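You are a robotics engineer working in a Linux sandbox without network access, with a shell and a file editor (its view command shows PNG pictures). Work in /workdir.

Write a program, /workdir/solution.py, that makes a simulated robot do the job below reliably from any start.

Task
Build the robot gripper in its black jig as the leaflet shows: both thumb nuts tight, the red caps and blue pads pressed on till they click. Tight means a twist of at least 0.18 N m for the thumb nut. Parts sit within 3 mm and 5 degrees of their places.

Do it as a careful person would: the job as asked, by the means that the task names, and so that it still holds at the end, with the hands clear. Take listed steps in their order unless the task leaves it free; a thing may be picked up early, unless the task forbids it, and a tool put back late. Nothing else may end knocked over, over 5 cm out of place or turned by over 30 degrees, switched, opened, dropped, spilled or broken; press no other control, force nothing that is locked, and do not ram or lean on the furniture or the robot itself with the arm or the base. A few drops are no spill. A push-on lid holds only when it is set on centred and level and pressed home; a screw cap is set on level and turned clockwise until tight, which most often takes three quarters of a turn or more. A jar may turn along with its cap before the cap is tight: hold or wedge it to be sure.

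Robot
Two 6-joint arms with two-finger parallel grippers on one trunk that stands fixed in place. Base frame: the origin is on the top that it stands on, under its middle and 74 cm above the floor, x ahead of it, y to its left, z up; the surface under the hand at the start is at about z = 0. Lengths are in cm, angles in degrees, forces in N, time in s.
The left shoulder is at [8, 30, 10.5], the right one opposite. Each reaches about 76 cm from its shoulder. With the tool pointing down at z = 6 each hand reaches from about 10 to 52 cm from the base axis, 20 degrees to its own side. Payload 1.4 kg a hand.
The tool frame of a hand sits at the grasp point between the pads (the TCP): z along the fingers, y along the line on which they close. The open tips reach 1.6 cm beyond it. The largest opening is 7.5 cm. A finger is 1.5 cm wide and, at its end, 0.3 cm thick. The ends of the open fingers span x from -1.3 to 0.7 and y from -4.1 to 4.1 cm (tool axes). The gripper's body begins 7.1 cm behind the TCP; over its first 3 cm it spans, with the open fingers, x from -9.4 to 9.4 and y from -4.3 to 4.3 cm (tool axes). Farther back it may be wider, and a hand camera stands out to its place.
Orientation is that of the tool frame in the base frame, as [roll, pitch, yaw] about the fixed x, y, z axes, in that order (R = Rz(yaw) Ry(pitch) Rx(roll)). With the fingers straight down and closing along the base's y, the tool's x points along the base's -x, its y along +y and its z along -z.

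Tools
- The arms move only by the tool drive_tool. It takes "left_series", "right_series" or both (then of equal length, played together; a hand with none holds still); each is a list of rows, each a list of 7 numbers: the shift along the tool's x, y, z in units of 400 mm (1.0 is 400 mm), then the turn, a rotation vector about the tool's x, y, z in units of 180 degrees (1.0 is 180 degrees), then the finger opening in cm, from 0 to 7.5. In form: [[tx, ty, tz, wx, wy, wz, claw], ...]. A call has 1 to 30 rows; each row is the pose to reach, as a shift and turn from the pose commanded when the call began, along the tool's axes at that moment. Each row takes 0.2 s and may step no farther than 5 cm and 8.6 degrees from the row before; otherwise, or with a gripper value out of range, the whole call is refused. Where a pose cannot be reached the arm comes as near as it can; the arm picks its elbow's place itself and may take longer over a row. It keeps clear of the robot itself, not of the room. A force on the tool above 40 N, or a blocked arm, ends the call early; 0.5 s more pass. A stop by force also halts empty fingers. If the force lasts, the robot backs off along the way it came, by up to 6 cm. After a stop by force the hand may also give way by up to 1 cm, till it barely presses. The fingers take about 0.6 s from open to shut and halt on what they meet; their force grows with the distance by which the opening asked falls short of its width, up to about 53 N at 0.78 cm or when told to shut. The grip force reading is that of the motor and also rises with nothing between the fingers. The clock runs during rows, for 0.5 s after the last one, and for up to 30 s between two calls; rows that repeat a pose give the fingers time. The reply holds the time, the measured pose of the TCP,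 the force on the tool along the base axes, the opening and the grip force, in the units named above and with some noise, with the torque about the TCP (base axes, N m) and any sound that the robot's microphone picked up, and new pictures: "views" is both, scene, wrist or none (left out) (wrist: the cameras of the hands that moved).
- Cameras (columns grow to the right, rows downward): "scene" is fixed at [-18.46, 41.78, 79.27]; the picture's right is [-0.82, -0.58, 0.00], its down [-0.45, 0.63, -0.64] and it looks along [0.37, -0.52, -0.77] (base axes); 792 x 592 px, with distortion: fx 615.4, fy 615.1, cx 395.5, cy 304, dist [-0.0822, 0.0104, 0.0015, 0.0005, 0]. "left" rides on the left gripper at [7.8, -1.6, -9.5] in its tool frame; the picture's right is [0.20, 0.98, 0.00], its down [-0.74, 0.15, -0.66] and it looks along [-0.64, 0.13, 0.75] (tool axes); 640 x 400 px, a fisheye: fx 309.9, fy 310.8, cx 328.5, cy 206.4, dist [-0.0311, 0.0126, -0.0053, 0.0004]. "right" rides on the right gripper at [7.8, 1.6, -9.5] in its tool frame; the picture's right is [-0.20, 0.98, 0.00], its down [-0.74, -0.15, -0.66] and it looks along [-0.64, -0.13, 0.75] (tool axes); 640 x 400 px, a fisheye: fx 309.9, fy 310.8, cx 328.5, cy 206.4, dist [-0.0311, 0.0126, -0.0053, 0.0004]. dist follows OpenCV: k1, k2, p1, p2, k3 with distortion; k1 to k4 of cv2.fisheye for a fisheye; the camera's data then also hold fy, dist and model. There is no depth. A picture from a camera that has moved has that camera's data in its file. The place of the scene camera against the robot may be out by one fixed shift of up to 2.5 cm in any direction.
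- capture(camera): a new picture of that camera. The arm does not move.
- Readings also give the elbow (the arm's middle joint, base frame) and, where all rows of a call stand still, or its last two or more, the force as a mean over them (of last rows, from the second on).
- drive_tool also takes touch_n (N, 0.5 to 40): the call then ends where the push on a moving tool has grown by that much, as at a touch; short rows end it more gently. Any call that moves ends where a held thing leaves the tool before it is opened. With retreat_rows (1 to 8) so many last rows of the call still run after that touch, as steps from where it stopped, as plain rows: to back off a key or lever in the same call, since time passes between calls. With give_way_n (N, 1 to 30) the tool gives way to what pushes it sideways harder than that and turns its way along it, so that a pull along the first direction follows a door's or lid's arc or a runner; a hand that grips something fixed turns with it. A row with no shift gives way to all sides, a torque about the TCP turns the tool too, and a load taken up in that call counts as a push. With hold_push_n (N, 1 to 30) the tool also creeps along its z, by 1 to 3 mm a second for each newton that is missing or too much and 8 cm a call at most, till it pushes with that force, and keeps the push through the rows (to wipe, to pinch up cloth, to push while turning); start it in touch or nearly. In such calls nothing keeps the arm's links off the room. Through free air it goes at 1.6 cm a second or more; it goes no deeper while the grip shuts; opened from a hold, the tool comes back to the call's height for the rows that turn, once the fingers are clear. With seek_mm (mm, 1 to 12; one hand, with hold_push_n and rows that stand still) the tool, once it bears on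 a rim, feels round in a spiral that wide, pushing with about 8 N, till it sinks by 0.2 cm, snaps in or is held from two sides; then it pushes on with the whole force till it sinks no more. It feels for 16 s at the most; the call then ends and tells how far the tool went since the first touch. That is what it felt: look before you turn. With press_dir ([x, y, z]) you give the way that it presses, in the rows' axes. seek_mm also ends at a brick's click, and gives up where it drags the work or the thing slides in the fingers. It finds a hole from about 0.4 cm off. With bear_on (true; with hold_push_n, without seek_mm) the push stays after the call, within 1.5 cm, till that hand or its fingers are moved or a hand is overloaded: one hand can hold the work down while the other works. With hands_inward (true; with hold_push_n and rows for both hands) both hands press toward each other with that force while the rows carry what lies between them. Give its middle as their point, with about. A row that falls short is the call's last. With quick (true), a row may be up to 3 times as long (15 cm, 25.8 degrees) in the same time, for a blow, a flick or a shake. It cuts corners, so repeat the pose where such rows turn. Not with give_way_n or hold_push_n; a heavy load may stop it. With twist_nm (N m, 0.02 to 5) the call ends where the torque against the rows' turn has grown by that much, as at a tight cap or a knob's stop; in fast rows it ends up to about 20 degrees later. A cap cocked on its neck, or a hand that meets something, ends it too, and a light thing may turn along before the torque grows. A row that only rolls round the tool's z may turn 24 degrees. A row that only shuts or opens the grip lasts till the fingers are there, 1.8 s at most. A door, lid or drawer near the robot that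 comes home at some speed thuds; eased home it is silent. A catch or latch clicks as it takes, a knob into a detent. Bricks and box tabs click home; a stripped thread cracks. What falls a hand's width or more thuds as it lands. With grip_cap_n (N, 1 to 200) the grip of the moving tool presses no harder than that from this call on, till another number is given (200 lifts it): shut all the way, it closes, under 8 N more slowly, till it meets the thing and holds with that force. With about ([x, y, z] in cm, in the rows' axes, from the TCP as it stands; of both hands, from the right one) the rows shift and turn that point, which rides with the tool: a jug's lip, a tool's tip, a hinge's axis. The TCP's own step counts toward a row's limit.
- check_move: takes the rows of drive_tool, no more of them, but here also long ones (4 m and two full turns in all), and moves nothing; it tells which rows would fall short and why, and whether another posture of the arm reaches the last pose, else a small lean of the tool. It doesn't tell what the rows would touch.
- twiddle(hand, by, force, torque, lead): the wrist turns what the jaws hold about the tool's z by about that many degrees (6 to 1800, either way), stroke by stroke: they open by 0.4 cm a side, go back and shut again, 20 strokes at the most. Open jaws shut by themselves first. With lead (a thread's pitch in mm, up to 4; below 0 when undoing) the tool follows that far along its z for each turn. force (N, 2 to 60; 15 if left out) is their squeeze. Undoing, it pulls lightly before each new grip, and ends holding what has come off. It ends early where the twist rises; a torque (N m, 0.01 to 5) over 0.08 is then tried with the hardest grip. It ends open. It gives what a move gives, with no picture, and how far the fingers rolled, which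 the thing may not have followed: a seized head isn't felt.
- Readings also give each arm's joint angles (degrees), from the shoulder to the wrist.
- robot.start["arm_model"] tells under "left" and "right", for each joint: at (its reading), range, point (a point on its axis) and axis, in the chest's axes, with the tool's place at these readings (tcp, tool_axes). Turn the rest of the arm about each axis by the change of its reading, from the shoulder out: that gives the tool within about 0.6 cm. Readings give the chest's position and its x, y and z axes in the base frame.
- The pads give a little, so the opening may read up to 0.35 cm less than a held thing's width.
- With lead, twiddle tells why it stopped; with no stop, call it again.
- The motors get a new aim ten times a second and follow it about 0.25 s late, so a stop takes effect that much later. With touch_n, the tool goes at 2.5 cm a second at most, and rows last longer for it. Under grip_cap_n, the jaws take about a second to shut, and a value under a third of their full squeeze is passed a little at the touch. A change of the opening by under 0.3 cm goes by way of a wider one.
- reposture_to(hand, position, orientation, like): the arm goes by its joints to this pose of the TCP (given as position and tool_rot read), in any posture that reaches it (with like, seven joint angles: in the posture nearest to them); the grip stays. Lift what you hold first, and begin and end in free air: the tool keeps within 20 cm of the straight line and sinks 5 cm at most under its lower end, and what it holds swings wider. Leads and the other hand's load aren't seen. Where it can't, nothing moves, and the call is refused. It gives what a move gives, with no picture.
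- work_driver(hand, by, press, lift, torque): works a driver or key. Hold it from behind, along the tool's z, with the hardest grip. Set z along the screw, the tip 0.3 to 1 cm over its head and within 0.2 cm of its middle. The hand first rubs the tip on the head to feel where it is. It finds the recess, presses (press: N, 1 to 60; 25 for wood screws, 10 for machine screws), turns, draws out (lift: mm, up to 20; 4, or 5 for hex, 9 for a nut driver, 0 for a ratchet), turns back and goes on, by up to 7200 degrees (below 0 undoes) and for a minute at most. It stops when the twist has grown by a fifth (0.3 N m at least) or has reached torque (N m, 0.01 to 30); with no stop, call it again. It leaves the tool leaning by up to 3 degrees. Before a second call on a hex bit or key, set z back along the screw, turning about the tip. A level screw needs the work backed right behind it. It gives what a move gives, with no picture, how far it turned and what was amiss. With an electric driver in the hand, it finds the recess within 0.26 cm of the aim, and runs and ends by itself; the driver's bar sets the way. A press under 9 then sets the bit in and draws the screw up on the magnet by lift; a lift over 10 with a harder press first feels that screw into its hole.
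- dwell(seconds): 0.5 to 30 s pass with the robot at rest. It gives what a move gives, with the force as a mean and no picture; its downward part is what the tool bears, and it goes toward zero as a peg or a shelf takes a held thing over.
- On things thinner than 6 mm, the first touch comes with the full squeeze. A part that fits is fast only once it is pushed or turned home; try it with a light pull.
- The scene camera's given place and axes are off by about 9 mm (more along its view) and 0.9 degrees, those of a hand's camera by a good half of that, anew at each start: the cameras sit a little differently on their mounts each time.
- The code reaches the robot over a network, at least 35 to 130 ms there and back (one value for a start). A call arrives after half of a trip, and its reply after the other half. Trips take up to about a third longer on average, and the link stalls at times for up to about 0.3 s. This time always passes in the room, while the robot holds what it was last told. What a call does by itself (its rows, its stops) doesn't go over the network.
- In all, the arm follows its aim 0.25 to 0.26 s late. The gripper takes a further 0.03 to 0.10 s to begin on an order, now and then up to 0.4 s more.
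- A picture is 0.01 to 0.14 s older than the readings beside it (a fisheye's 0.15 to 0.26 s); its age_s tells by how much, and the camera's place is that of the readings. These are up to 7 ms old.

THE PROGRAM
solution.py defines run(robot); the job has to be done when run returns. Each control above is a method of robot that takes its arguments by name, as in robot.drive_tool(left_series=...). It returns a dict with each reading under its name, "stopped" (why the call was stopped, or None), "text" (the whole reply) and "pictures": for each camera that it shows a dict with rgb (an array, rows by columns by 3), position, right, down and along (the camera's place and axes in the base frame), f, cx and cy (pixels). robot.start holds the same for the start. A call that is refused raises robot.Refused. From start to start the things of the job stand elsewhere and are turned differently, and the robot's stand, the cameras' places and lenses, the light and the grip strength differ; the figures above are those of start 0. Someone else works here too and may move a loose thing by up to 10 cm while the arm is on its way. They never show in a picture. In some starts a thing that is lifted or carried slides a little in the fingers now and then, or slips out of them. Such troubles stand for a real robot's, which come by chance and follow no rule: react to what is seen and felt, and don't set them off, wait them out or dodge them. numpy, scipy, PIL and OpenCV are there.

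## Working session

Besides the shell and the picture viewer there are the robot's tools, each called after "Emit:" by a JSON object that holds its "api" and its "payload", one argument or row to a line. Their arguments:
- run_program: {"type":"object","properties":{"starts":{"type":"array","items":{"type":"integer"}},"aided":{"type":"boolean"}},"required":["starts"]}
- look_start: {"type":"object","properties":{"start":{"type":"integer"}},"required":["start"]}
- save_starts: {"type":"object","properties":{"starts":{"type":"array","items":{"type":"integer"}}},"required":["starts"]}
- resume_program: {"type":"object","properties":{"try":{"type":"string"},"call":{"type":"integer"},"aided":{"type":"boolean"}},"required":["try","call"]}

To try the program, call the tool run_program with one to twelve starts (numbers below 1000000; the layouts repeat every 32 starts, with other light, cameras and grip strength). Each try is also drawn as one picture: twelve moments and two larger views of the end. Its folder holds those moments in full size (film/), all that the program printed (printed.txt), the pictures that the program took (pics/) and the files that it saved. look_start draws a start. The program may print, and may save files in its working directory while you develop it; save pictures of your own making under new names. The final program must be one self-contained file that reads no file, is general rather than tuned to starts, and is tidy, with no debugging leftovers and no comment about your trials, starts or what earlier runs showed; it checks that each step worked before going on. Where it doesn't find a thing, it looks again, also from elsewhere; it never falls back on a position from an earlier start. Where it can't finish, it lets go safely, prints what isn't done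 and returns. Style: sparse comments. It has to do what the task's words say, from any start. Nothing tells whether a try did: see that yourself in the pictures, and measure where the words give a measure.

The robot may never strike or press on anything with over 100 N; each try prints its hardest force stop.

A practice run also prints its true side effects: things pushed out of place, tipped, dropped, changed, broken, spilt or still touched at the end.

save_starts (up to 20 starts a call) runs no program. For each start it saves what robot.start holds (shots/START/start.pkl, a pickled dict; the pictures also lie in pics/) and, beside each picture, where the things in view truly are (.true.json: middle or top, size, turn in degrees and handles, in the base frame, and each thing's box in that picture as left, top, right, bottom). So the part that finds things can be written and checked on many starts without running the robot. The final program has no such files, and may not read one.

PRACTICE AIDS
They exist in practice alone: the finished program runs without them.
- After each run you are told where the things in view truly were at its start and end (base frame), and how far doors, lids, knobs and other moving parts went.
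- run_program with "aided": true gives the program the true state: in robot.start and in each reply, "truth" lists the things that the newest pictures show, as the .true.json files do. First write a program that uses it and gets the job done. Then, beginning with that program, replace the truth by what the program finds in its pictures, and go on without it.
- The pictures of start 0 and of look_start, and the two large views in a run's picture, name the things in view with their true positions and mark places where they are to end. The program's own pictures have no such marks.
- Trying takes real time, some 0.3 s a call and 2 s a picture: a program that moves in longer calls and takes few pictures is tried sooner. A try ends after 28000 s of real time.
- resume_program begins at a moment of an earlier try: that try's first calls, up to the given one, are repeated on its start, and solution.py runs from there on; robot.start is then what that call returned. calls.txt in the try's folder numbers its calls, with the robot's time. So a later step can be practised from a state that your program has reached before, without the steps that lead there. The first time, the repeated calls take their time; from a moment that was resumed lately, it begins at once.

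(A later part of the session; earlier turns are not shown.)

```bash
cd /workdir && cat src/k_build.py src/z_run.py src/0_head.txt
```

```text
# ---------------------------------------------------------------- the job

# How far above its seat a part first meets what it goes onto.
ENTRY = {"palm": 0.6, "left finger": 0.85, "right finger": 0.85, "pin": 1.0, "link": 2.3, "cover": 1.65,
         "nut": 0.4, "pad": 1.3, "cap": 0.9}
COUNTS = {"palm": 1, "left finger": 1, "right finger": 1, "pin": 4, "link": 4, "cover": 1, "nut": 2, "pad": 2, "cap": 4}
# Pushes tried in turn: force, wiggle, and how high a part may then stand and yet be home.
PUSHES = (4, 0, 0.11), (3, 0.5, 0.13), (12, 0, 0.18), (4, 0.8, 0.22)
START_PUSHES = (4, 0, 0.45), (3, 0.5, 0.45), (9, 0, 0.45), (4, 0.8, 0.45)
SNAP_PUSHES = (12, 0, -9), (6, 0.5, -9), (16, 0, -9), (6, 0.8, -9), (22, 0, 0.1)
ASTRAY = 0.27    # a hand that is pushed this far aside has missed the seat
THREAD = 0.48    # how far a nut goes down as it is turned
LEAD = 0.1
TIGHT = 0.40     # the twist aimed at; the readings are a tenth or so out


class NutHand:
    """Turns a nut about its stud in strokes, over the span of yaws that the arm has there."""

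    WIDE = 3.3

    def __init__(self, arm, nut):
        self.arm, self.nut, self.sunk = arm, nut, 0.0
        out = nut.pose[:2, 3] - arm.foot[:2]
        yaws = deg(np.arctan2(out[1], out[0])) + np.arange(-125, 126, 5)
        runs, count = ndimage.label([bool(strain(arm, self.at(a), self.WIDE, arm.bench.built, 1.5)) for a in yaws])
        span = yaws[runs == 1 + np.argmax(np.bincount(runs)[1:])] if count else [0]
        self.first, self.last = min(span[-1], span[0] + 205), span[0]

    def at(self, yaw, above=0.0):
        x, y, z = self.nut.pose[:3, 3]
        return flat(x, y, yaw, max(z - self.sunk, JIG[2, 3] + 3.25) + above) @ grasps("nut")[0].square

    def sweep(self, end, above=0.0, **how):
        start = self.last - 40 + (yaw_of(self.arm.tool @ DOWN) - self.last + 40) % 360
        way = [self.arm.solve(self.at(a, above), 0.3) for a in np.linspace(start, end, int(abs(end - start) / 4) + 2)[1:]]
        if any(q is None for q in way):
            raise Trouble("the nut is out of reach")
        return self.arm.play(way, **how)

    def nip_up(self):
        """Turns on in small steps; returns the twist that was last held."""
        arm, twists = self.arm, [0.0, 0.0]
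        way = [arm.solve(self.at(a), -9) for a in np.arange(self.first, max(self.last, self.first - 120), -5)]
        for step in np.diff(way, axis=0):
            arm.play([arm.q + step])
            twists.append(arm.reply[arm.name + "_torque"][2])
            if min(twists[-2:]) >= TIGHT:
                break
        print(" nip", np.array(twists[2:]), arm.heard, end="")  #DBG
        return min(twists[-2:])

    def screw_down(self):
        arm, snug, twist, turned = self.arm, False, 0.0, 0.0
        self.sweep(self.first, 1.4)
        while twist < TIGHT and turned < 9 * 360:
            arm.settle(self.at(self.first), 0.1, 3)
            arm.grip(0, grip_cap_n=200 if snug else 28)
            if abs(arm.width - 2.45) > 0.3:
                raise Trouble("the jaws missed the nut")
            turned += self.first - self.last
            self.sunk = LEAD * turned / 400
            if snug:
                twist = self.nip_up()
                snug = twist > TIGHT / 2
            else:
                snug = bool(self.sweep(self.last, twist_nm=0.15)) or arm.reply[arm.name + "_torque"][2] > 0.16
            print(" %d" % turned, end="")  #DBG
            arm.grip(self.WIDE)
            if twist < TIGHT:
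                self.sweep(self.first)
        return twist


class Builder(Handler):
    def part(self, kind, n=0):
        return [t for t in self.bench.built if t.kind == kind][n]

    def post(self, n):
        return self.part(("right finger", "left finger")[n % 2]).pose @ shift(*both(POSTS)[n])

    def seat(self, kind, n):
        """Where the nth part of a kind is set, given how the earlier ones lie."""
        if kind == "palm":
            return JIG @ shift(0, PALM_Y)
        if "finger" in kind:
            return JIG @ shift(*both([KNUCKLE])[kind == "left finger"])
        palm = self.part("palm").pose
        if kind == "pin":
            return palm @ shift(*both(HOLES)[n], 0.35)
        if kind == "link":
            a, b = self.part("pin", n).pose[:2, 3], self.post(n)[:2, 3]
            return flat(*(a + b) / 2, deg(np.arctan2(*(b - a)[::-1])) - 90, palm[2, 3] + 1.4)
        if kind == "cover":
            return palm @ shift(z=2.42)
        if kind == "nut":
            return palm @ shift(*both([STUD])[n], 3.25 + THREAD)
        return self.post(n) @ (shift(0, BLADE_Y, 0.6) if kind == "pad" else shift(z=2.4))

    def sight_jig(self, view, on_it=()):
        fit = view.learn_jig(on_it)
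        view.arm.trim = JIG @ inv(view.camera @ fit.pose) if fit else np.eye(4)
        print(" jig %.2f" % fit.support if fit else " NOJIG", end="")  #DBG

    def push_home(self, arm, tool):
        """Presses the held part onto its seat, wiggling it if it catches; returns whether it went home."""
        kind, arm.heard, aside = arm.held.kind, "", (0, 0)
        for pushes in (START_PUSHES, SNAP_PUSHES) if kind in ("pad", "cap") else (PUSHES,):
            for force, wiggle, leeway in pushes:
                rows = 30 if wiggle else int(6 + 3 * np.clip(arm.tool[2, 3] - tool[2, 3], 0, 3))
                stop = arm.press(force, rows, wiggle, aside)
                print(" %d/%.1f" % (force, wiggle), arm.tool[:3, 3] - tool[:3, 3], arm.heard, end="")  #DBG
                *aside, sunk = tool[:3, 3] - arm.tool[:3, 3]
                clicked = pushes is not PUSHES and "snap" in arm.heard
                astray = norm(aside) > ASTRAY * (1 + (pushes is SNAP_PUSHES))
                home = clicked or not astray and -sunk < leeway * min(1 + ENTRY[kind] / 3, 1.5)
                if home or stop or astray:
                    break
            if clicked or not home:
                break
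        arm.rise(GIVE * (force - 1) * (not stop))
        return home

    def insert(self, arm, grasp, seat):
        """Brings the held part into its seat; returns the tool's pose there."""
        held, entry = arm.held, ENTRY[arm.held.kind]
        hover = entry + 1.1 + held.shape.radius / 5
        aimed = twin_of(to_leave(arm, grasp, seat, (), 0.05))
        arm.travel(shift(z=hover) @ aimed @ inv(held.pose), look=True)
        for attempt in range(4):
            view = View(arm)
            swung = self.feel_held(view, 0.16 if held.kind == "pin" and not attempt else 0.06)
            self.sight_jig(view)
            tool = aimed @ inv(held.pose)
            if not strain(arm, tool, grasp.free, (), hover, True, 0.02):
                raise Trouble("the %s lies askew in the hand" % held.kind)
            if abs(swung) < 5 or attempt > 1:
                arm.creep(shift(z=entry) @ tool)
                if self.push_home(arm, tool):
                    return tool
                arm.rise(hover - (arm.tool[2, 3] - tool[2, 3]))
            arm.move(shift(z=hover) @ tool, look=True)
        self.bench.failed.append(tool)
        raise Trouble("the %s does not go into its place" % held.kind)

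    def inspect(self, view, thing):
        """Notes just how a part lies in or over its seat; returns whether it is home."""
        self.sight_jig(view, [thing])
        camera, blockers = view.arm.trim @ view.camera, view.blockers(self.bench.built, 0.05)
        seen, long = inv(camera) @ thing.pose, thing.shape.radius > 3
        home = Fit(view.picture, thing.shape, seen, sure(0.12, 0.12, 0.03, 0.4, 0.4, 1.6), blockers, (6, 3, 2))
        prior = sure(0.3, 0.3, 0.4, 5, 5, 4) if long else sure(0.08, 0.08, 0.4, 2, 2, 2)
        off = max((Fit(view.picture, thing.shape, seen @ shift(z=z * ENTRY[thing.kind]), prior, blockers, (8, 5, 3, 2))
                   for z in (0.2, 0.5, 1)), key=lambda fit: fit.support)
        good = home.support > max(0.45, off.support - 0.1)
        print(" check %.2f %.2f %.0f" % (home.support, off.support, home.seen), to_vec(inv(seen) @ home.pose)[[0, 1, 5]], "" if good else to_vec(inv(seen) @ off.pose), end="")  #DBG
        pose = camera @ (home if good else off).pose
        thing.pose = flat(*pose[:2, 3], yaw_of(pose), thing.pose[2, 3]) if good else pose
        return good

    def take_back(self, arm, held, tool):
        """Grips a part again that has not gone home, and lifts it off."""
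        arm.settle(shift(z=2) @ tool, 0.12)
        arm.settle(tool, 0.1, 4)
        arm.grip(0)
        if abs(arm.width - held.width) > 0.35:
            self.let_go(arm, held.width + 0.9)
            raise Trouble("the jaws missed the %s" % held.kind)
        arm.held = held
        arm.rise(ENTRY[held.kind] + 1.5)

    def install(self, kind, n):
        seat = self.seat(kind, n)
        seatings = self.seatings(kind, seat)
        arm, grasp, thing = self.way_to(kind, seatings)
        try:
            self.pick(arm, grasp, thing)
            for attempt in range(3):
                tool, held, thing = self.insert(arm, grasp, seat), arm.held, Thing(kind, seat)
                arm.held = None
                arm.grip(grasp.free)
                arm.move(shift(z=HOVER) @ tool, look=True)
                if self.inspect(View(arm), thing) or "snap" in arm.heard or attempt == 2:
                    thing.pose = thing.pose if abs(thing.pose[2, 3] - seat[2, 3]) < 1e-6 else seat
                    return self.bench.built.append(thing)
                pinch = apply(inv(seat) @ tool, PINCH[:3, 3])
                self.take_back(arm, held, shift(*apply(thing.pose, pinch) - apply(seat, pinch)) @ tool)
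        except Trouble:
            self.set_aside(arm, grasp, seatings)
            raise

    def tighten(self, n):
        nut = self.part("nut", n)
        hand = max((NutHand(arm, nut) for arm in self.arms), key=lambda h: min(h.first - h.last, 150) - 40 * h.arm.resting)
        arm = hand.arm
        print("\ntighten", arm.name, hand.first - hand.last, end="")  #DBG
        if hand.first - hand.last < 30:
            raise Trouble("the nut cannot be turned")
        self.park(arm.other)
        arm.travel(hand.at(hand.first - 30, 1.4), hand.WIDE, look=True)
        self.sight_jig(View(arm))
        try:
            twist = hand.screw_down()
        finally:
            arm.grip(hand.WIDE, grip_cap_n=200)
            arm.rise(2.5, look=True)
        view = View(arm)
        self.sight_jig(view)
        seated = shift(z=self.part("palm").pose[2, 3] + 3.25 - nut.pose[2, 3]) @ nut.pose
        seen = inv(arm.trim @ view.camera) @ seated
        fits = [Fit(view.picture, nut.shape, seen @ shift(z=z), sure(0.05, 0.05, 0.4, 0.5, 0.5, 0.1), view.blockers(), (5, 3)) for z in (0, THREAD)]
        height = (inv(seen) @ max(fits, key=lambda f: f.support).pose)[2, 3]
        print(" twist %.2f height %.2f %.2f %.2f" % (twist, height, fits[0].support, fits[1].support), end="")  #DBG
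        nut.pose = shift(z=np.clip(height, 0, THREAD)) @ seated
        if twist < TIGHT or height > 0.6 * THREAD:
            raise Trouble("the nut is not down and tight")

    def persist(self, step, *what):
        self.bench.failed.clear()
        patience = 14
        while True:
            try:
                return step(*what)
            except Trouble as trouble:
                print(" TROUBLE", trouble, end="")  #DBG
                patience -= 4 if isinstance(trouble, Lost) else 1
                if patience <= 0:
                    raise

    def build(self, steps):
        """Works through the list of steps, taking each off it once it is done."""
        while steps:
            kind, n = steps[0]
            self.persist(self.tighten, n) if kind == "tight nut" else self.persist(self.install, kind, n)
            steps.pop(0)
            checkpoint(self, kind)  #DBG

    def stand_back(self):
        for arm in self.arms:
            with suppress(Trouble):
                self.park(arm)


def leaflet_steps():
    steps = []
    for kind, count in COUNTS.items():
        for n in range(count):
            steps += [(kind, n)] + [("tight nut", n)] * (kind == "nut")
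    return steps


def run(robot):
    cv2.setNumThreads(1)
    builder, steps = Builder(robot), leaflet_steps()
    try:
        builder.get_ready(["rack"] + [kind for kind, _ in steps if kind in LOOKS])
        builder.build(steps)
    except Trouble as trouble:
        print("Stopped: %s. Not done: %s." % (trouble, ", ".join("%s %d" % (kind, n + 1) for kind, n in steps)))
    builder.stand_back()
"""Builds the gripper kit in its jig, in the leaflet's order.

Parts are found by fitting their outlines to the hand cameras' pictures. The arms are calibrated on
the jig, and every pick and every insertion is aimed anew from a close look.
"""
```

```bash
cd /workdir && cat src/f_arms.py
```

```text
# ---------------------------------------------------------------- the bench and the arms

TIP = 1.45     # how far the fingertips reach beyond the TCP
ALOFT = 6.6    # whatever travels stays this high over the table
OPEN = 7.5

# Balls round the arm: link, centre and radius. The first seven lie next to its foot.
LINK_BALLS = np.array([
    (0, 0, 0, -6, 4.2), (0, 1.5, 0, 0, 4.8), *((1, 0, 0, z, 3.8) for z in (6, 11, 16)), (1, 0, 0, 21, 4.8),
    (1, 0, 0, 26.4, 5.3), (2, 4, 0, 5, 5), *((2, x, 0, 6, 3.5) for x in (10, 15, 20)), (2, 24.5, 0, 6, 4.3),
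    (3, 4, 0, -6, 4), (4, 0, 0, 0, 4), (6, -4.4, 0, -12, 3.8), (6, 8.5, -1.6, -10.3, 2.3), (6, 3, 0, -12.5, 2.5),
    *((6, x, y, -7.6, 2.2) for x in (-9, -6, -3, -0.8) for y in (-2.4, 2.4))])
JAW_BALLS = np.array([*((x, 1.3, -5.8, 1.5) for x in (-9.3, -6.5, -3.5, -0.6)), (-4.3, 0.8, -4, 1.1),
                      (-2.2, 0.5, -2.2, 1.0), (-0.4, 0.7, -3, 1.2), (-0.4, 0.2, -0.6, 0.9), (0, 0.1, 0.8, 0.65)])
POLE_BALLS = np.array([(0, 0, 2, 5.3), (0, 0, 7, 4.3), *((-z / 3, 0, 7 + z, 3) for z in range(4, 60, 4))])
FEET = Shape(0.6).prism(rounded(2.4, 9.6, 20, 40, 0), -9, 0.6).prism(rounded(2.4, 9.6, -40, -20, 0), -9, 0.6).done()


class Trouble(Exception):
    """A step did not work out; it may be tried again."""


class Lost(Trouble):
    """A part was looked for everywhere, in vain."""


class Thing:
    perched = False     # whether it lies on other things rather than flat on the table

    def __init__(self, kind, pose, quality=0.0, shape=None):
        self.kind, self.shape, self.pose, self.quality = kind, shape or SHAPES[kind], pose, quality

    @property
    def centre(self):
        return apply(self.pose, self.shape.centre)


class Bench:
    """What stands where, in the jig's frame with z = 0 on the table."""

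    FREE = np.array([(-52, -32), (52, 37)])     # where parts are looked for
    BOUNDS = (Shape().prism(rounded(55, 99, -99, 99, 0), -9, 99, drawn=False)
              .prism(rounded(-199, 99, 39, 99, 0), -9, 99, drawn=False)
              .prism(rounded(-199, -50.3, 13.7, 99, 0), -9, 8.2, drawn=False)
              .prism(rounded(-199, -51.3, 16.5, 99, 0), -9, 12, drawn=False).done())

    def __init__(self):
        self.loose, self.built, self.last_seen = [], [], np.zeros(3)
        self.emptied, self.failed = [], []      # slots of the rack; poses of the hand that came to nothing
        self.jig = Thing("jig", JIG)
        self.leaflet = Thing("leaflet", flat(-1, 17.5), shape=leaflet_shape(29.0))    # kept wide until it has been seen

    def fill_rack(self, rack):
        """Takes a pin to stand in each slot that is not known to be empty."""
        slots = [rack.pose @ shift((k - 1.5) * PITCH, 0, 0.4) for k in range(4)]
        self.loose[:] = [t for t in self.loose if t.kind != "pin"]
        self.loose += [Thing("pin", s, 1.0) for s in slots if all(norm(s[:3, 3] - e) > 0.8 for e in self.emptied)]

    def distance(self, points):
        return np.minimum(self.BOUNDS.distance(points), self.leaflet.shape.distance(apply(inv(self.leaflet.pose), points)))

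    def screens(self, point):
        """What may hide a part that lies by the jig."""
        return [t for t in (self.jig, *self.built) if t.shape.distance(apply(inv(t.pose), [point]))[0] < 4]

    def near(self, point, reach, but=()):
        return [t for t in self.loose + self.built if t not in but and norm(t.centre - point) < reach + t.shape.radius]


def gap_to(others, shape, pose):
    """How far a shape at this pose stays from the other things."""
    gaps = [9.0]
    for thing in others:
        between = inv(thing.pose) @ pose
        gaps += [thing.shape.distance(apply(between, shape.p)).min(),
                 shape.distance(apply(inv(between), thing.shape.p)).min()]
    return min(gaps)


class Arm:
    """Moves one arm by true poses in the jig's frame."""

    def __init__(self, robot, index, cal, bench):
        self.robot, self.index, self.cal, self.bench = robot, index, cal, bench
        self.name, self.chain = ("left", "right")[index], cal.chains[index]
        self.lens = Lens(robot.start["pictures"][self.name])
        self.other = self.held = None   # `held` is a Thing posed in the tool's frame
        self.opening, self.trim, self.lash, self.heard = OPEN, np.eye(4), np.zeros(6), ""
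        self.q = self.rest = self.chain.ik(read_pose(robot.start, self.name))
        self.note(robot.start)

    def note(self, reply):
        self.reply, self.reading = reply, read_pose(reply, self.name)
        self.width = reply[self.name + "_grip_width"]
        q = self.chain.ik(self.reading)
        self.lash, self.q = np.clip(self.lash + (q - self.q) / 0.15, -1, 1), q

    @property
    def tool(self):
        return self.trim @ self.cal.tool(self.index, self.q, self.lash)

    @property
    def mount(self):
        return self.cal.mounts[self.index]

    @property
    def foot(self):
        return apply(self.cal.feet[self.index], self.chain.base)

    @property
    def resting(self):
        return abs(self.q - self.rest).max() < 8

    def solve(self, tool, slack=2.5):
        q = self.cal.joints_for(self.index, inv(self.trim) @ tool, self.lash)
        return q if self.chain.slack(q) >= slack else None

    # -- keeping clear

    def balls(self, q, opening, held=None):
        frames = self.cal.feet[self.index] @ self.chain.frames(q + self.cal.own(self.index)[:6])
        f = frames[LINK_BALLS[:, 0].astype(int)]
        links = np.c_[np.einsum("nij,nj->ni", f[:, :3, :3], LINK_BALLS[:, 1:4] * (1, 1 - 2 * self.index, 1)) + f[:, :3, 3], LINK_BALLS[:, 4]]
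        jaw = JAW_BALLS + (0, opening / 2, 0, 0)
        hand = [jaw, jaw * (1, -1, 1, 1)]
        if held:
            points = apply(held.pose, held.shape.points[::max(1, len(held.shape.points) // 24)])
            points[:, 2] += 0.25 * abs(points[:, 0])    # it may swing in the jaws
            hand.append(np.c_[points, np.full(len(points), 0.1)])
        hand = np.vstack(hand)
        return np.vstack([links, np.c_[apply(frames[-1], hand[:, :3]), hand[:, 3]]])

    def surroundings(self, other_q=None):
        pole = np.c_[apply(self.cal.stand, POLE_BALLS[:, :3]), POLE_BALLS[:, 3]]
        other = self.other.balls(self.other.q if other_q is None else other_q, self.other.width)
        other[4:7, 3] += 1, 2.5, 3    # the controller gives the elbow a wide berth
        return np.vstack([pole, other])

    def room(self, q, opening, held, around):
        """The arm's least distance from the room and the robot, and the height of its hand."""
        balls = self.balls(q, opening, held)
        own, hand, moving = balls[:7], balls[13:], balls[2:]
        gaps = [(self.bench.distance(moving[:, :3]) - moving[:, 3]).min(),
                (FEET.distance(apply(inv(self.cal.stand), hand[:, :3]) - (0, 0, 4.2)) - hand[:, 3]).min()]
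        gaps += [(cdist(a[:, :3], b[:, :3]) - a[:, 3:] - b[:, 3]).min() for a, b in ((moving, around), (hand, own))]
        return min(gaps), (hand[:, 2] - hand[:, 3]).min()

    def sees(self, q, points):
        """How clearly, from 0 to 1, the hand's camera would show points of the table from these joints."""
        tool = self.cal.tool(self.index, q, self.lash)
        camera = tool @ self.mount
        eye, seen = camera[:3, 3], apply(inv(camera), points)
        ranges = norm(seen, axis=1)
        i = np.flatnonzero(self.lens.shows(self.lens.project(seen), 8) & (ranges < 44) & (eye[2] > 0.4 * ranges))
        blockers = [(jaw_shape(round(self.width, 1)), tool, 0.3), (FEET, self.cal.stand, 0.3)]
        blockers += [(t.shape, t.pose, 0.5) for t in (self.bench.leaflet, self.bench.jig, *self.bench.built)]
        blockers += [(self.held.shape, tool @ self.held.pose, 0.3)] if self.held else []
        for shape, pose, margin in blockers:
            i = i[~shape.hides(apply(inv(pose), eye), apply(inv(pose), points[i]), margin)]
        balls = np.vstack([self.surroundings(), self.balls(q, OPEN)[:7]])
        rays, centres = (points[i] - eye) / ranges[i, None], balls[:, :3] - eye
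        ahead = rays @ centres.T
        along = np.clip(ahead, 0, ranges[i, None])
        i = i[((centres ** 2).sum(1) - 2 * along * ahead + along ** 2 > balls[:, 3] ** 2).all(1)]
        return np.isin(np.arange(len(points)), i) * np.clip(45 * eye[2] / ranges ** 2 - 0.2, 0.1, 0.93)

    def aloft(self, tool, opening, held, around, margin=0.8):
        """Joints that put the hand at travelling height over this pose, leaning it if need be."""
        out = tool[:3, 3] - self.foot
        across = np.array([out[1], -out[0], 0]) / np.hypot(*out[:2])
        for lean in (0, 6, 12, 18, 25, 33):
            T = shift(*tool[:3, 3]) @ from_vec(np.r_[0, 0, 0, lean * across]) @ shift(*-tool[:3, 3]) @ tool
            q = self.solve(T)
            if q is not None:
                q = self.solve(shift(z=max(0, ALOFT + 0.6 - self.room(q, opening, held, around)[1])) @ T)
            if q is not None and self.room(q, opening, held, around)[0] >= margin:
                return q
        return None

    def ease(self, q, opening, around):
        """Small steps of the joints that take the arm away from whatever it is close to."""
        def comfort(q):
            room, height = self.room(q, opening, self.held, around)
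            return min(room, 2.5) + min(height, ALOFT) - 9 * (self.chain.slack(q) < 2)
        way = [q]
        while len(way) < 9 and comfort(way[-1]) < 2.2 + ALOFT:
            q = max(way[-1] + 2.5 * np.vstack([np.eye(6), -np.eye(6)]), key=comfort)
            if comfort(q) < comfort(way[-1]) + 0.05:
                break
            way.append(q)
        return way

    def route(self, start, end, opening):
        """Joint waypoints from start to end that keep the arm clear and aloft."""
        around, rng = self.surroundings(), np.random.default_rng(0)
        (*leave, start), (*arrive, end) = (self.ease(q, opening, around) for q in (start, end))
        ends = np.array([self.room(q, opening, self.held, around) for q in (start, end)])
        least = np.minimum(ends.min(0) - 0.2, (2.0, ALOFT))

        def clear(a, b):
            steps = rng.permutation(np.linspace(0, 1, int(abs(b - a) @ (1, 1, 1, 0.6, 0.5, 0.3) / 4) + 3)[1:])
            return all((self.room(a + t * (b - a), opening, self.held, around) >= least).all() for t in steps)

        if clear(start, end):
            return [*leave, start, end, *arrive[::-1]]
        for attempt in range(240):
            t = np.sort(rng.uniform(0, 1, (2, 6)), 0)[:1 + attempt % 2]
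            scatter = rng.normal(size=6) * (3, 6, 6, 6, 2, 4) * (1 + attempt / 30) - (0, min(4 + attempt / 3, 30), 0, 0, 0, 0)
            vias = np.clip(start + t * (end - start) + scatter, self.chain.low + (3, 3, 30, 3, 3, 3), self.chain.high - 3)
            way = [start, *vias, end]
            if all(clear(a, b) for a, b in zip(way, way[1:])):
                return [*leave, *way, *arrive[::-1]]
        raise Trouble("no clear way for the %s arm" % self.name)

    # -- moving

    def drive(self, poses, opening=None, look=False, **how):
        """Plays poses, given as the readings would have them; returns why it stopped early, if it did."""
        self.opening = self.opening if opening is None else float(np.clip(opening, 0, OPEN))
        poses, origin = list(poses) + [poses[-1]] * 2 * look, self.reading
        while poses:
            part, poses = poses[:30], poses[30:]
            rows = [[*map(float, to_vec(inv(origin) @ T) / (40, 40, 40, 180, 180, 180)), self.opening] for T in part]
            views = "wrist" if look and not poses else "none"
            try:
                reply = self.robot.drive_tool(**{self.name + "_series": rows}, views=views, **how)
            except self.robot.Refused as refusal:
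                raise Trouble(str(refusal))
            self.note(reply)
            self.other.note(reply)
            self.heard += "".join(line for line in reply["text"].splitlines() if line.startswith("heard"))
            origin, stop = part[-1], reply["stopped"] or "out of reach" * ("out of reach" in reply["text"])
            if stop: print("\n   [stop %s]" % stop[:110], end="")  #DBG
            if self.held and self.width < self.held.width - 0.45:
                row = np.argmin([norm(to_vec(inv(T) @ self.reading)) for T in part])
                earlier = self.cal.tool(self.index, self.chain.ik(part[max(row - 4, 0)]), self.lash)
                kind, self.held, self.bench.last_seen = self.held.kind, None, earlier[:3, 3] * (1, 1, 0)
                print("\n   [LOST", self.bench.last_seen, self.tool[2, 3], self.width, self.heard, end="]")  #DBG
                raise Trouble("the %s slipped out of the hand" % kind)
            if stop:
                return stop
        return None

    def play(self, way, speed=4.0, **how):
        """Goes through joint waypoints at `speed` cm a row, easing in and out."""
        dense = [self.q]
        for q in way:
            dense += list(np.linspace(dense[-1], q, int(abs(q - dense[-1]).max() / 3) + 2)[1:])
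        poses = [self.chain.fk(q) for q in dense]
        steps = np.array([to_vec(inv(a) @ b) for a, b in zip(poses, poses[1:])])
        clock = np.r_[0, np.cumsum(np.maximum(norm(steps[:, :3], axis=1) / speed, norm(steps[:, 3:], axis=1) / 7.2) + 1e-9)]
        rows = int(np.ceil(clock[-1])) + (clock[-1] > 1.5)
        pace = np.ones(rows)
        pace[[0, -1]] = 0.5 if rows > 2 else 1
        ticks = np.cumsum(pace) / pace.sum() * clock[-1]
        path = np.array([np.interp(ticks, clock, column) for column in np.transpose(dense)]).T
        stop = self.drive([self.chain.fk(q) for q in path], **how)
        for q in [] if stop else dense:
            self.lash = np.where(abs(path[-1] - q) > 0.8, np.sign(path[-1] - q), self.lash)
        return stop

    def line(self, start, end):
        step = to_vec(inv(start) @ end)
        way = [self.solve(start @ from_vec(t * step), 0.5) for t in np.linspace(0, 1, int(norm(step[:3])) + 2)[1:]]
        if any(q is None for q in way):
            raise Trouble("out of the %s arm's reach" % self.name)
        return way

    def move(self, tool, speed=1.5, **how):
        return self.play(self.line(self.tool, tool), speed, **how)

    def settle(self, tool, within=0.05, tries=6):
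        """Nudges the soft arm until it stands at this pose; height matters least."""
        for _ in range(tries):
            now = self.tool
            off, askew = now[:3, 3] - tool[:3, 3], norm(to_vec(inv(tool) @ now)[3:])
            if norm(off[:2]) < within and abs(off[2]) < 0.15 and askew < 10 * within:
                return True
            self.move(tool)
        return False

    def creep(self, tool, heights=(1.0, 0.7, 0.45, 0.25, 0.1)):
        """Comes down to just over this pose in steps, so that the joints' friction keeps to one side."""
        for attempt in range(3):
            for height in heights:
                off = self.tool[:2, 3] - tool[:2, 3]
                self.move(shift(*off * (norm(off) < 0.04), height) @ tool)
            print(" creep", self.tool[:3, 3] - tool[:3, 3], end="")  #DBG
            if norm(self.tool[:2, 3] - tool[:2, 3]) < 0.07 + 0.02 * attempt:
                return

    def press(self, force, rows=5, wiggle=0.0, aside=(0, 0)):
        """Sinks straight down until it bears on something with this force, circling if asked to."""
        t = np.linspace(0, 1, rows)
        circling = wiggle * np.interp(t, (0, 0.1, 0.8, 0.95), (0, 0.6, 1, 0)) * heading(3 * 360 * t)
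        return self.drive([shift(*xy + aside) @ self.reading for xy in circling.T], hold_push_n=force,
                          press_dir=[*map(float, -self.tool[2, :3])])

    def rise(self, height, **how):
        return self.drive([shift(z=height * t) @ self.reading for t in np.linspace(0, 1, int(abs(height)) + 2)[1:]], **how)

    def grip(self, opening, **how):
        return self.drive([self.reading] * 2, opening, **how)

    def travel(self, tool, opening=None, look=False):
        """Rises, goes round whatever is in the way and comes down to this pose."""
        self.trim = np.eye(4)
        width = self.width if self.held or opening is None else max(self.width, opening)
        around, last = self.surroundings(), self.solve(tool, 0.5)
        margin = min(self.room(self.q, width, self.held, around)[0] - 0.5, 0)
        up, over = self.aloft(self.tool, width, self.held, around, margin), self.aloft(tool, width, self.held, around, 0)
        if last is None:
            raise Trouble("out of the %s arm's reach" % self.name)
        up, over = self.q if up is None else up, last if over is None else over
        stop = self.play([*self.route(up, over, width), last], opening=opening, look=look)
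        if stop:
            raise Trouble(stop)
```

```bash
cd /workdir && cat src/h_scout.py src/i_grasp.py; cat exp/e14.py exp/e10.py mk.sh mkfinal.sh
```

```text
# ---------------------------------------------------------------- getting to know the bench

FOLDED, UPRIGHT = (-20, 100, 80), (4, 82, 80)


class Scout:
    """Finds the jig, calibrates the arms on it and keeps track of the loose parts."""

    def __init__(self, robot):
        self.robot, self.cal, self.bench = robot, Calibration(), Bench()
        self.arms = [Arm(robot, i, self.cal, self.bench) for i in (0, 1)]
        self.arms[0].other, self.arms[1].other = self.arms[::-1]
        self.rng = np.random.default_rng(1)

    def find_jig(self):
        """Looks with the scene camera, then with the hands drawn in, sweeping them round."""
        pictures = [Picture(self.robot.start["pictures"]["scene"])]
        for swing in (0, 25, 50, -25, None):
            for picture in pictures:
                score, pose = spot_jig(picture, 6 * picture.lens.fisheye)
                if score > 0.42:
                    self.cal.expect_jig(pose)
                    return self.note_leaflet(find_leaflet(picture, JIG @ inv(pose) @ picture.given))
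            if swing is None:
                raise Trouble("the jig is nowhere to be seen")
            pictures = []
            for arm in self.arms:
                side = np.sign(arm.chain.base[1])
                arm.play([np.array([arm.rest[0] - side * swing, *FOLDED, 0, -40 * side])], look=True)
                pictures.append(View(arm).picture)
            pictures.insert(0, Picture(self.robot.capture(camera="scene")["pictures"]["scene"]))

    def viewpoints(self, arm, targets, distances, count, floor=ALOFT, pitches=(-35, 25)):
        """Clear tool poses whose camera looks at one of the targets."""
        found, around = [], arm.surroundings()
        sight = arm.mount[:3, :3] @ (0, -0.24, 0.97)
        for _ in range(40 * count):
            tool = tool_pose((0, 0, 0), self.rng.uniform(-180, 180), self.rng.uniform(*pitches), self.rng.uniform(-14, 14))
            target = targets[self.rng.integers(len(targets))]
            tool[:3, 3] = target - tool[:3, :3] @ (arm.mount[:3, 3] + sight * self.rng.uniform(*distances))
            q = arm.solve(tool, 6) if tool[2, 3] > floor else None
            if q is not None and (arm.room(q, OPEN, None, around) >= np.array([4, floor])).all():
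                found.append((tool, q))
                if len(found) == count:
                    break
        return found

    def choose_rest(self, arm):
        """A folded posture, as far from the parts and the other arm as the room allows."""
        around, best = arm.surroundings(), -np.inf
        for azimuth, fold in product(np.arange(arm.chain.low[0] + 8, arm.chain.high[0] - 7, 12), (FOLDED, UPRIGHT)):
            q = np.array([azimuth, *fold, 0, 0]) - self.cal.own(arm.index)[:6]
            hand, elbow = self.cal.tool(arm.index, q, 0 * q)[:2, 3], arm.balls(q, OPEN)[6, :2]
            away = min(norm(hand - arm.other.foot[:2]), 65) + min(norm(elbow - arm.other.foot[:2]), 63)
            score = min(norm(hand), 45) + away - 0.08 * abs(azimuth)
            if arm.room(q, OPEN, None, around)[0] > 4 and score > best:
                best, arm.rest = score, q

    def park(self, arm):
        if not arm.resting:
            arm.travel(self.cal.tool(arm.index, arm.rest, arm.lash))

    def calibrate(self, arm):
        """Looks at the jig from varied postures; returns those in which it looked for parts too."""
        arm.drive([arm.reading] * 2, OPEN, look=True)
        knows_jaws, learnt, visited, searched = View(arm).learn_jaws(), 0, [arm.q], []
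        targets = np.c_[self.rng.uniform(-4, 4, (30, 2)), np.zeros(30)]
        for attempt in range(14):
            floor = (10.5, 9, 8, ALOFT + 0.5)[min(learnt, 3)]
            options = (self.viewpoints(arm, targets, (19, 32), 16, floor)
                       or self.viewpoints(arm, targets, (25, 48), 16, floor, (-10, 40)))
            if not options or learnt == 9:
                break
            novelty = [norm((np.array(visited) - q) * (1, 1, 1, 1, 2, 0.5), axis=1).min() - 0.1 * abs(q - arm.q).max()
                       for _, q in options]
            view = self.look(arm, options[int(np.argmax(novelty))][0])
            if view:
                visited.append(arm.q)
                knows_jaws = view.learn_jaws() if not knows_jaws or learnt in (2, 6) else True
                learnt += view.learn_jig() is not None
                if learnt > 2:
                    self.take_in(view)
                    searched.append(arm.q)
        return searched

    def look(self, arm, tool):
        try:
            arm.travel(tool, OPEN, look=True)
        except Trouble:
            return None
        return View(arm)

    def take_in(self, view):
        if self.bench.leaflet.quality < 0.5:
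            self.note_leaflet(find_leaflet(view.picture, view.camera, view.blockers()))
        view.find_parts()

    def note_leaflet(self, leaflet):
        if leaflet.quality > max(0.38, self.bench.leaflet.quality):
            self.bench.leaflet = leaflet

    def table_cells(self):
        (x0, y0), (x1, y1) = self.bench.FREE
        cells = np.stack(np.meshgrid(np.arange(x0 + 2, x1, 3), np.arange(y0 + 2, y1, 3), [0.7]), -1).reshape(-1, 3)
        robot = np.array([self.cal.stand[:3, 3], *(arm.foot for arm in self.arms)])
        return cells[(self.bench.distance(cells) > 0.8) & (cdist(cells[:, :2], robot[:, :2]).min(1) > 6)
                     & (self.bench.jig.shape.distance(cells - (0, 0, 1)) > 0.5)]

    def survey(self, arm, cells, weights, wanted):
        """Looks at cells, the weightiest first, until the wanted parts are known; yields each view."""
        for _ in range(9):
            urge = weights.copy()
            for thing in self.bench.loose:
                urge[norm((cells - thing.centre)[:, :2], axis=1) < 3] *= 1 + 30 * (thing.quality <= 0.52)
            within = urge * (norm(cells - arm.foot, axis=1) < 78)
            if not self.missing(wanted) or within.sum() < 0.1:
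                return
            targets = cells[self.rng.choice(len(cells), 40, p=within / within.sum())]
            options = self.viewpoints(arm, targets, (20, 38), 30, ALOFT + 1.5 * bool(self.bench.built), (-35, 35))
            sights = [arm.sees(q, cells) for _, q in options]
            gains = [urge @ s / (1 + abs(q - arm.q).max() / 400) for s, (_, q) in zip(sights, options)]
            if not options or max(gains) < 0.04 * urge.sum():
                return
            k = int(np.argmax(gains))
            view = self.look(arm, options[k][0])
            weights *= 1 - sights[k] * (1 if view else 0.5)
            if view:
                self.take_in(view)
                yield view

    def missing(self, wanted):
        return [kind for kind in set(wanted) if wanted.count(kind) > sum(t.kind == kind and t.quality > 0.52 for t in self.bench.loose)]

    def get_ready(self, wanted):
        """Finds the jig, calibrates both arms and maps the wanted parts."""
        self.find_jig()
        far, near = sorted(self.arms, key=lambda arm: -norm(arm.foot[:2]))
        self.choose_rest(far)
        self.choose_rest(near)
        cells = self.table_cells()
        weights = np.ones(len(cells))
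        for arm in (far, near):
            self.park(arm.other)
            for q in self.calibrate(arm):
                weights *= 1 - 0.8 * arm.sees(q, cells)
            list(self.survey(arm, cells, weights, wanted))


# ---------------------------------------------------------------- choosing grasps

def grips(xs, ys, yaw, width, tips):
    """Spots at which a part is held, the hand's yaw there (None for any), its width, the fingertips' height."""
    return [((x, y), yaw, width, tips) for x in xs for y in ys]


GRIPS = {"palm": grips((2.3, -2.3, 3.1, -3.1), [0], 0, 4.97, 0.7), "pin": grips([0], [0], None, 0.8, 2.0),
         "left finger": grips([0], (2.5, 3.2), 90, 1.6, 0.3), "right finger": grips([0], (2.5, 3.2), 90, 1.6, 0.3),
         "link": grips([0], (0, 1.3, -1.3), 90, 1.56, 0.15), "cover": grips((0, 2.5, -2.5), [0], 0, 4.97, 0.15),
         "nut": grips([0], [0], None, 2.52, 0.7), "pad": grips([0], [0], 90, 1.5, 0.7), "cap": grips([0], [0], None, 1.47, 0.3)}
# Grips that are only good for getting a part out of a tight spot.
SPARE_GRIPS = {"palm": grips((4.4, -4.4), [0], 0, 4.97, 0.5), "cover": grips((4.4, -4.4), [0], 0, 4.97, 0.15),
               "link": grips([0], (2.6, -2.6), 90, 1.56, 0.15), "nut": grips([0], [0], None, 2.52, 1.05),
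               "pad": grips([0], [0], 0, 3.0, 0.7) + grips([0], (0, 0.9, -0.9), 90, 1.5, 1.1),
               "left finger": grips([0], [0], None, 0.8, 1.8) + grips([-3.105], [-1.2], None, 0.8, 1.8) + grips([0], [6], 90, 0.5, 0.8),
               "right finger": grips([0], [0], None, 0.8, 1.8) + grips([3.105], [-1.2], None, 0.8, 1.8) + grips([0], [6], 90, 0.5, 0.8)}
HOVER = 3.5


class Grasp:
    """The tool's pose in a part's frame as it takes the part, and once the shut jaws have squared the part up."""

    def __init__(self, kind, spot, yaw, width, tips, pitch, roll=0, skew=0):
        tips = 0.1 if roll and tips < 1 else tips
        self.kind, self.width, self.tips, self.pitch, self.roll, self.skew = kind, width, tips, pitch, roll, skew
        self.wide = (width + 1.3) / np.cos(rad(skew)) + 2 * abs(np.tan(rad(skew))) + abs(np.tan(rad(roll)))
        self.free = width + 0.9
        pinch = tips + 0.35 * np.cos(rad(pitch)) + 0.6 * abs(np.sin(rad(pitch)))
        self.square = tool_pose((*spot, pinch), yaw, pitch) @ shift(z=0.35 - TIP)
        self.tool = tool_pose((*spot, pinch + self.wide / 2 * abs(np.sin(rad(roll)))), yaw + skew, pitch, roll) @ shift(z=0.35 - TIP)
        self.cost = (abs(pitch) / 10 + (abs(pitch) > 20) + abs(roll) / 5 + abs(skew) / 8
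                     + 0.3 * abs(norm(spot) - norm(GRIPS[kind][0][0])))

    @lru_cache(None)
    def fits(self):
        span = self.width / np.cos(rad(self.skew)) + 1.2 * abs(np.tan(rad(self.skew)))
        upper = self.tips + span * abs(np.sin(rad(self.roll)))
        if self.roll and upper > min(SHAPES[self.kind].points[:, 2].max() - 0.3, self.tips + 0.9):
            return False
        return self.wide <= OPEN and gap_to([Thing(self.kind, np.eye(4))], jaw_shape(round(self.wide, 1)), self.tool) > 0.1


@lru_cache(None)
def grasps(kind, rough=False):
    found = []
    for spot, yaw, width, tips in GRIPS[kind] + SPARE_GRIPS.get(kind, []) * rough:
        yaws = [yaw, yaw + 180] if yaw is not None else range(0, 360, 20) if "finger" in kind else [0]
        pitches = (0, -8, 8, -15, 15, 22, 30) + (-22, 37, 45, 52) * rough
        rolls = (0, -10, 10, -20, 20, -28, 28) if rough and width < 4 and kind != "pin" else [0]
        skews = (0, -18, 18, -33, 33) if rough and yaw is not None else [0]
        found += [Grasp(kind, spot, a, width, tips, *lean) for a in yaws for lean in product(pitches, rolls, skews)]
    return sorted(found, key=lambda g: g.cost)


def twins(kind, pose):
    """The poses in which a part looks the same as at this one."""
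    step = 15 if GRIPS[kind][0][1] is None else LOOKS[kind][2]
    return [pose @ turn(2, a) for a in range(0, 360, step)]


def backed(tool, height, upright):
    """The tool raised by this height, straight up or back along its fingers."""
    return shift(z=height) @ tool if upright else tool @ shift(z=height / tool[2, 2])


def strain(arm, tool, opening, but=(), rise=HOVER, upright=True, least=1.2, leeway=0.08):
    """How awkward it is for the arm to come down to this pose; None if it cannot."""
    q = arm.solve(tool, 2.5)
    above = None if q is None else arm.solve(backed(tool, rise, upright), 2.5)
    if above is None:
        return None
    misses = np.array([norm(step[3:]) for T in arm.bench.failed if norm((step := to_vec(inv(T) @ tool))[:3]) < 2.5])
    around, balls = arm.surroundings(arm.other.rest), arm.balls(q, opening)[12:25]
    room = min(arm.room(joints, opening, None, around)[0] for joints in (q, above))
    room = min(room, 0.8 + (balls[:, 2] - balls[:, 3]).min())
    others = arm.bench.near(tool[:3, 3], 14, but) + [arm.bench.jig]
    for thing in others if room >= least else ():
        room = min(room, 1 + (thing.shape.distance(apply(inv(thing.pose), balls[:, :3])) - balls[:, 3]).min())
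    gap = room >= least and gap_to(others, jaw_shape(round(opening, 1)), tool)
    if not gap >= leeway or (misses < 28).sum() > 1:
        return None
    return (8 / min(arm.chain.slack(q), arm.chain.slack(above)) + 3 / min(room, 4) + 0.2 / min(gap, 0.8)
            + abs(q[4]) / 30 + (1 + 3 * np.exp(-misses / 40)).sum())


def easiest(options):
    return min((o for o in options if o[0] is not None), key=lambda o: o[0], default=None)


def in_view(arm, tool, spot):
    """Whether the leaflet leaves the camera of the hovering hand a view of this spot."""
    leaflet = arm.bench.leaflet
    eye, spot = apply(inv(leaflet.pose), [(backed(tool, HOVER, False) @ arm.mount)[:3, 3], (*spot[:2], 1.5)])
    return not leaflet.shape.hides(eye, spot[None], 0.7)[0]


def to_take(arm, grasp, pose, but=(), least=1.2):
    """The least strain with which this grasp takes the part at this pose, and the part's twin for it."""
    best = easiest((strain(arm, twin @ grasp.tool, grasp.wide, but, HOVER, grasp.kind == "pin", least, min(0.28, least / 3)), twin)
                   for twin in twins(grasp.kind, pose) if in_view(arm, twin @ grasp.tool, pose[:3, 3]))
    return best if best and grasp.fits() else None


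def to_leave(arm, grasp, pose, but=(), least=1.2):
    return easiest((strain(arm, twin @ grasp.square, grasp.free, but, HOVER, True, least), twin)
                   for twin in twins(grasp.kind, pose))


def twin_of(way):
    if way is None:
        raise Trouble("there is no room for the hand")
    return way[1]
# drop test: palm, fingers and cover are let fall over the jig
WANTED=["palm","left finger","right finger","rack","cover"]+["link"]*4+["pad"]*2+["cap"]*4
class Dropper(Builder):
    def insert(s,arm,grasp,seat):
        k=arm.held.kind; s.drops=getattr(s,'drops',{})
        if k in ("palm","left finger","right finger","cover") and s.drops.get(k,0)<(2 if k!='cover' else 3):
            aimed=twin_of(to_leave(arm,grasp,seat,(),0.05)); r=s.r2
            for _ in range(50):
                d=r.uniform(-8,8,2); P=shift(*d,0)@aimed@turn(2,r.uniform(-50,50)); P[2,3]=r.uniform(5,9)
                T=P@inv(arm.held.pose); q=arm.solve(T,4)
                if q is not None and arm.room(q,OPEN,arm.held,arm.surroundings())[0]>2: break
            arm.travel(T); s.drops[k]=s.drops.get(k,0)+1
            arm.held=None; arm.grip(min(OPEN,grasp.width+2)); s.bench.last_seen=P[:3,3]*(1,1,0)+np.r_[r.normal(size=2)*3,0]
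            print("\n  DROP",k,to_vec(P),s.robot.n,end=""); raise Trouble("dropped")
        return super().insert(arm,grasp,seat)
def body(robot):
    s=restore(robot,Dropper)
    if s is None:
        s=Dropper(robot);s.steps=leaflet_steps()[:12];s.get_ready(WANTED);s.r2=np.random.default_rng(int(abs(s.cal.stand[0,3])*1000));checkpoint(s)
    s.bench.built=s.bench.built
    if not s.bench.built:
        for kind in ("pad","cap"):
            for th in s.stock(kind):
                if th.centre[1]>24 and th.centre[0]>0:
                    def step():
                        t=[t for t in s.stock(kind) if t.centre[1]>24 and t.centre[0]>0]
                        if t: s.relay(t,s.seatings(kind,JIG@shift(3.7,7.7,0.6)))
                    try: s.persist(step)
                    except Trouble as t: print("FAR FAILED",t)
    try: s.build(s.steps)
    except Trouble as t: return "GAVE UP %s %s"%(s.steps[0],t)
    finally: s.stand_back()
    return "DONE"
def run(robot): harness(robot,body)
WANTED=["palm","left finger","right finger","rack","cover"]+["link"]*4+["nut","pad"]*2+["cap"]*4
def body(robot):
    s=restore(robot,Builder)
    if s is None:
        s=Builder(robot);s.steps=leaflet_steps();s.get_ready(WANTED);checkpoint(s)
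    try: s.build(s.steps)
    except Trouble as t: return "GAVE UP %s %s"%(s.steps[0],t)
    finally: s.stand_back()
    return "DONE"
def run(robot): harness(robot,body)
#!/bin/bash
# mk.sh exp/eN.py : dev build
cat src/[a-y]_*.py > geom.py; cat geom.py devsrc/log.py $1 > solution.py; python -c "import solution"
#!/bin/bash
# the tidy single file
cat src/0_head.txt src/[a-z]_*.py | grep -v '#DBG$' > ${1:-solution.py}; python -c "import ast,sys;ast.parse(open('${1:-solution.py}').read())"
```

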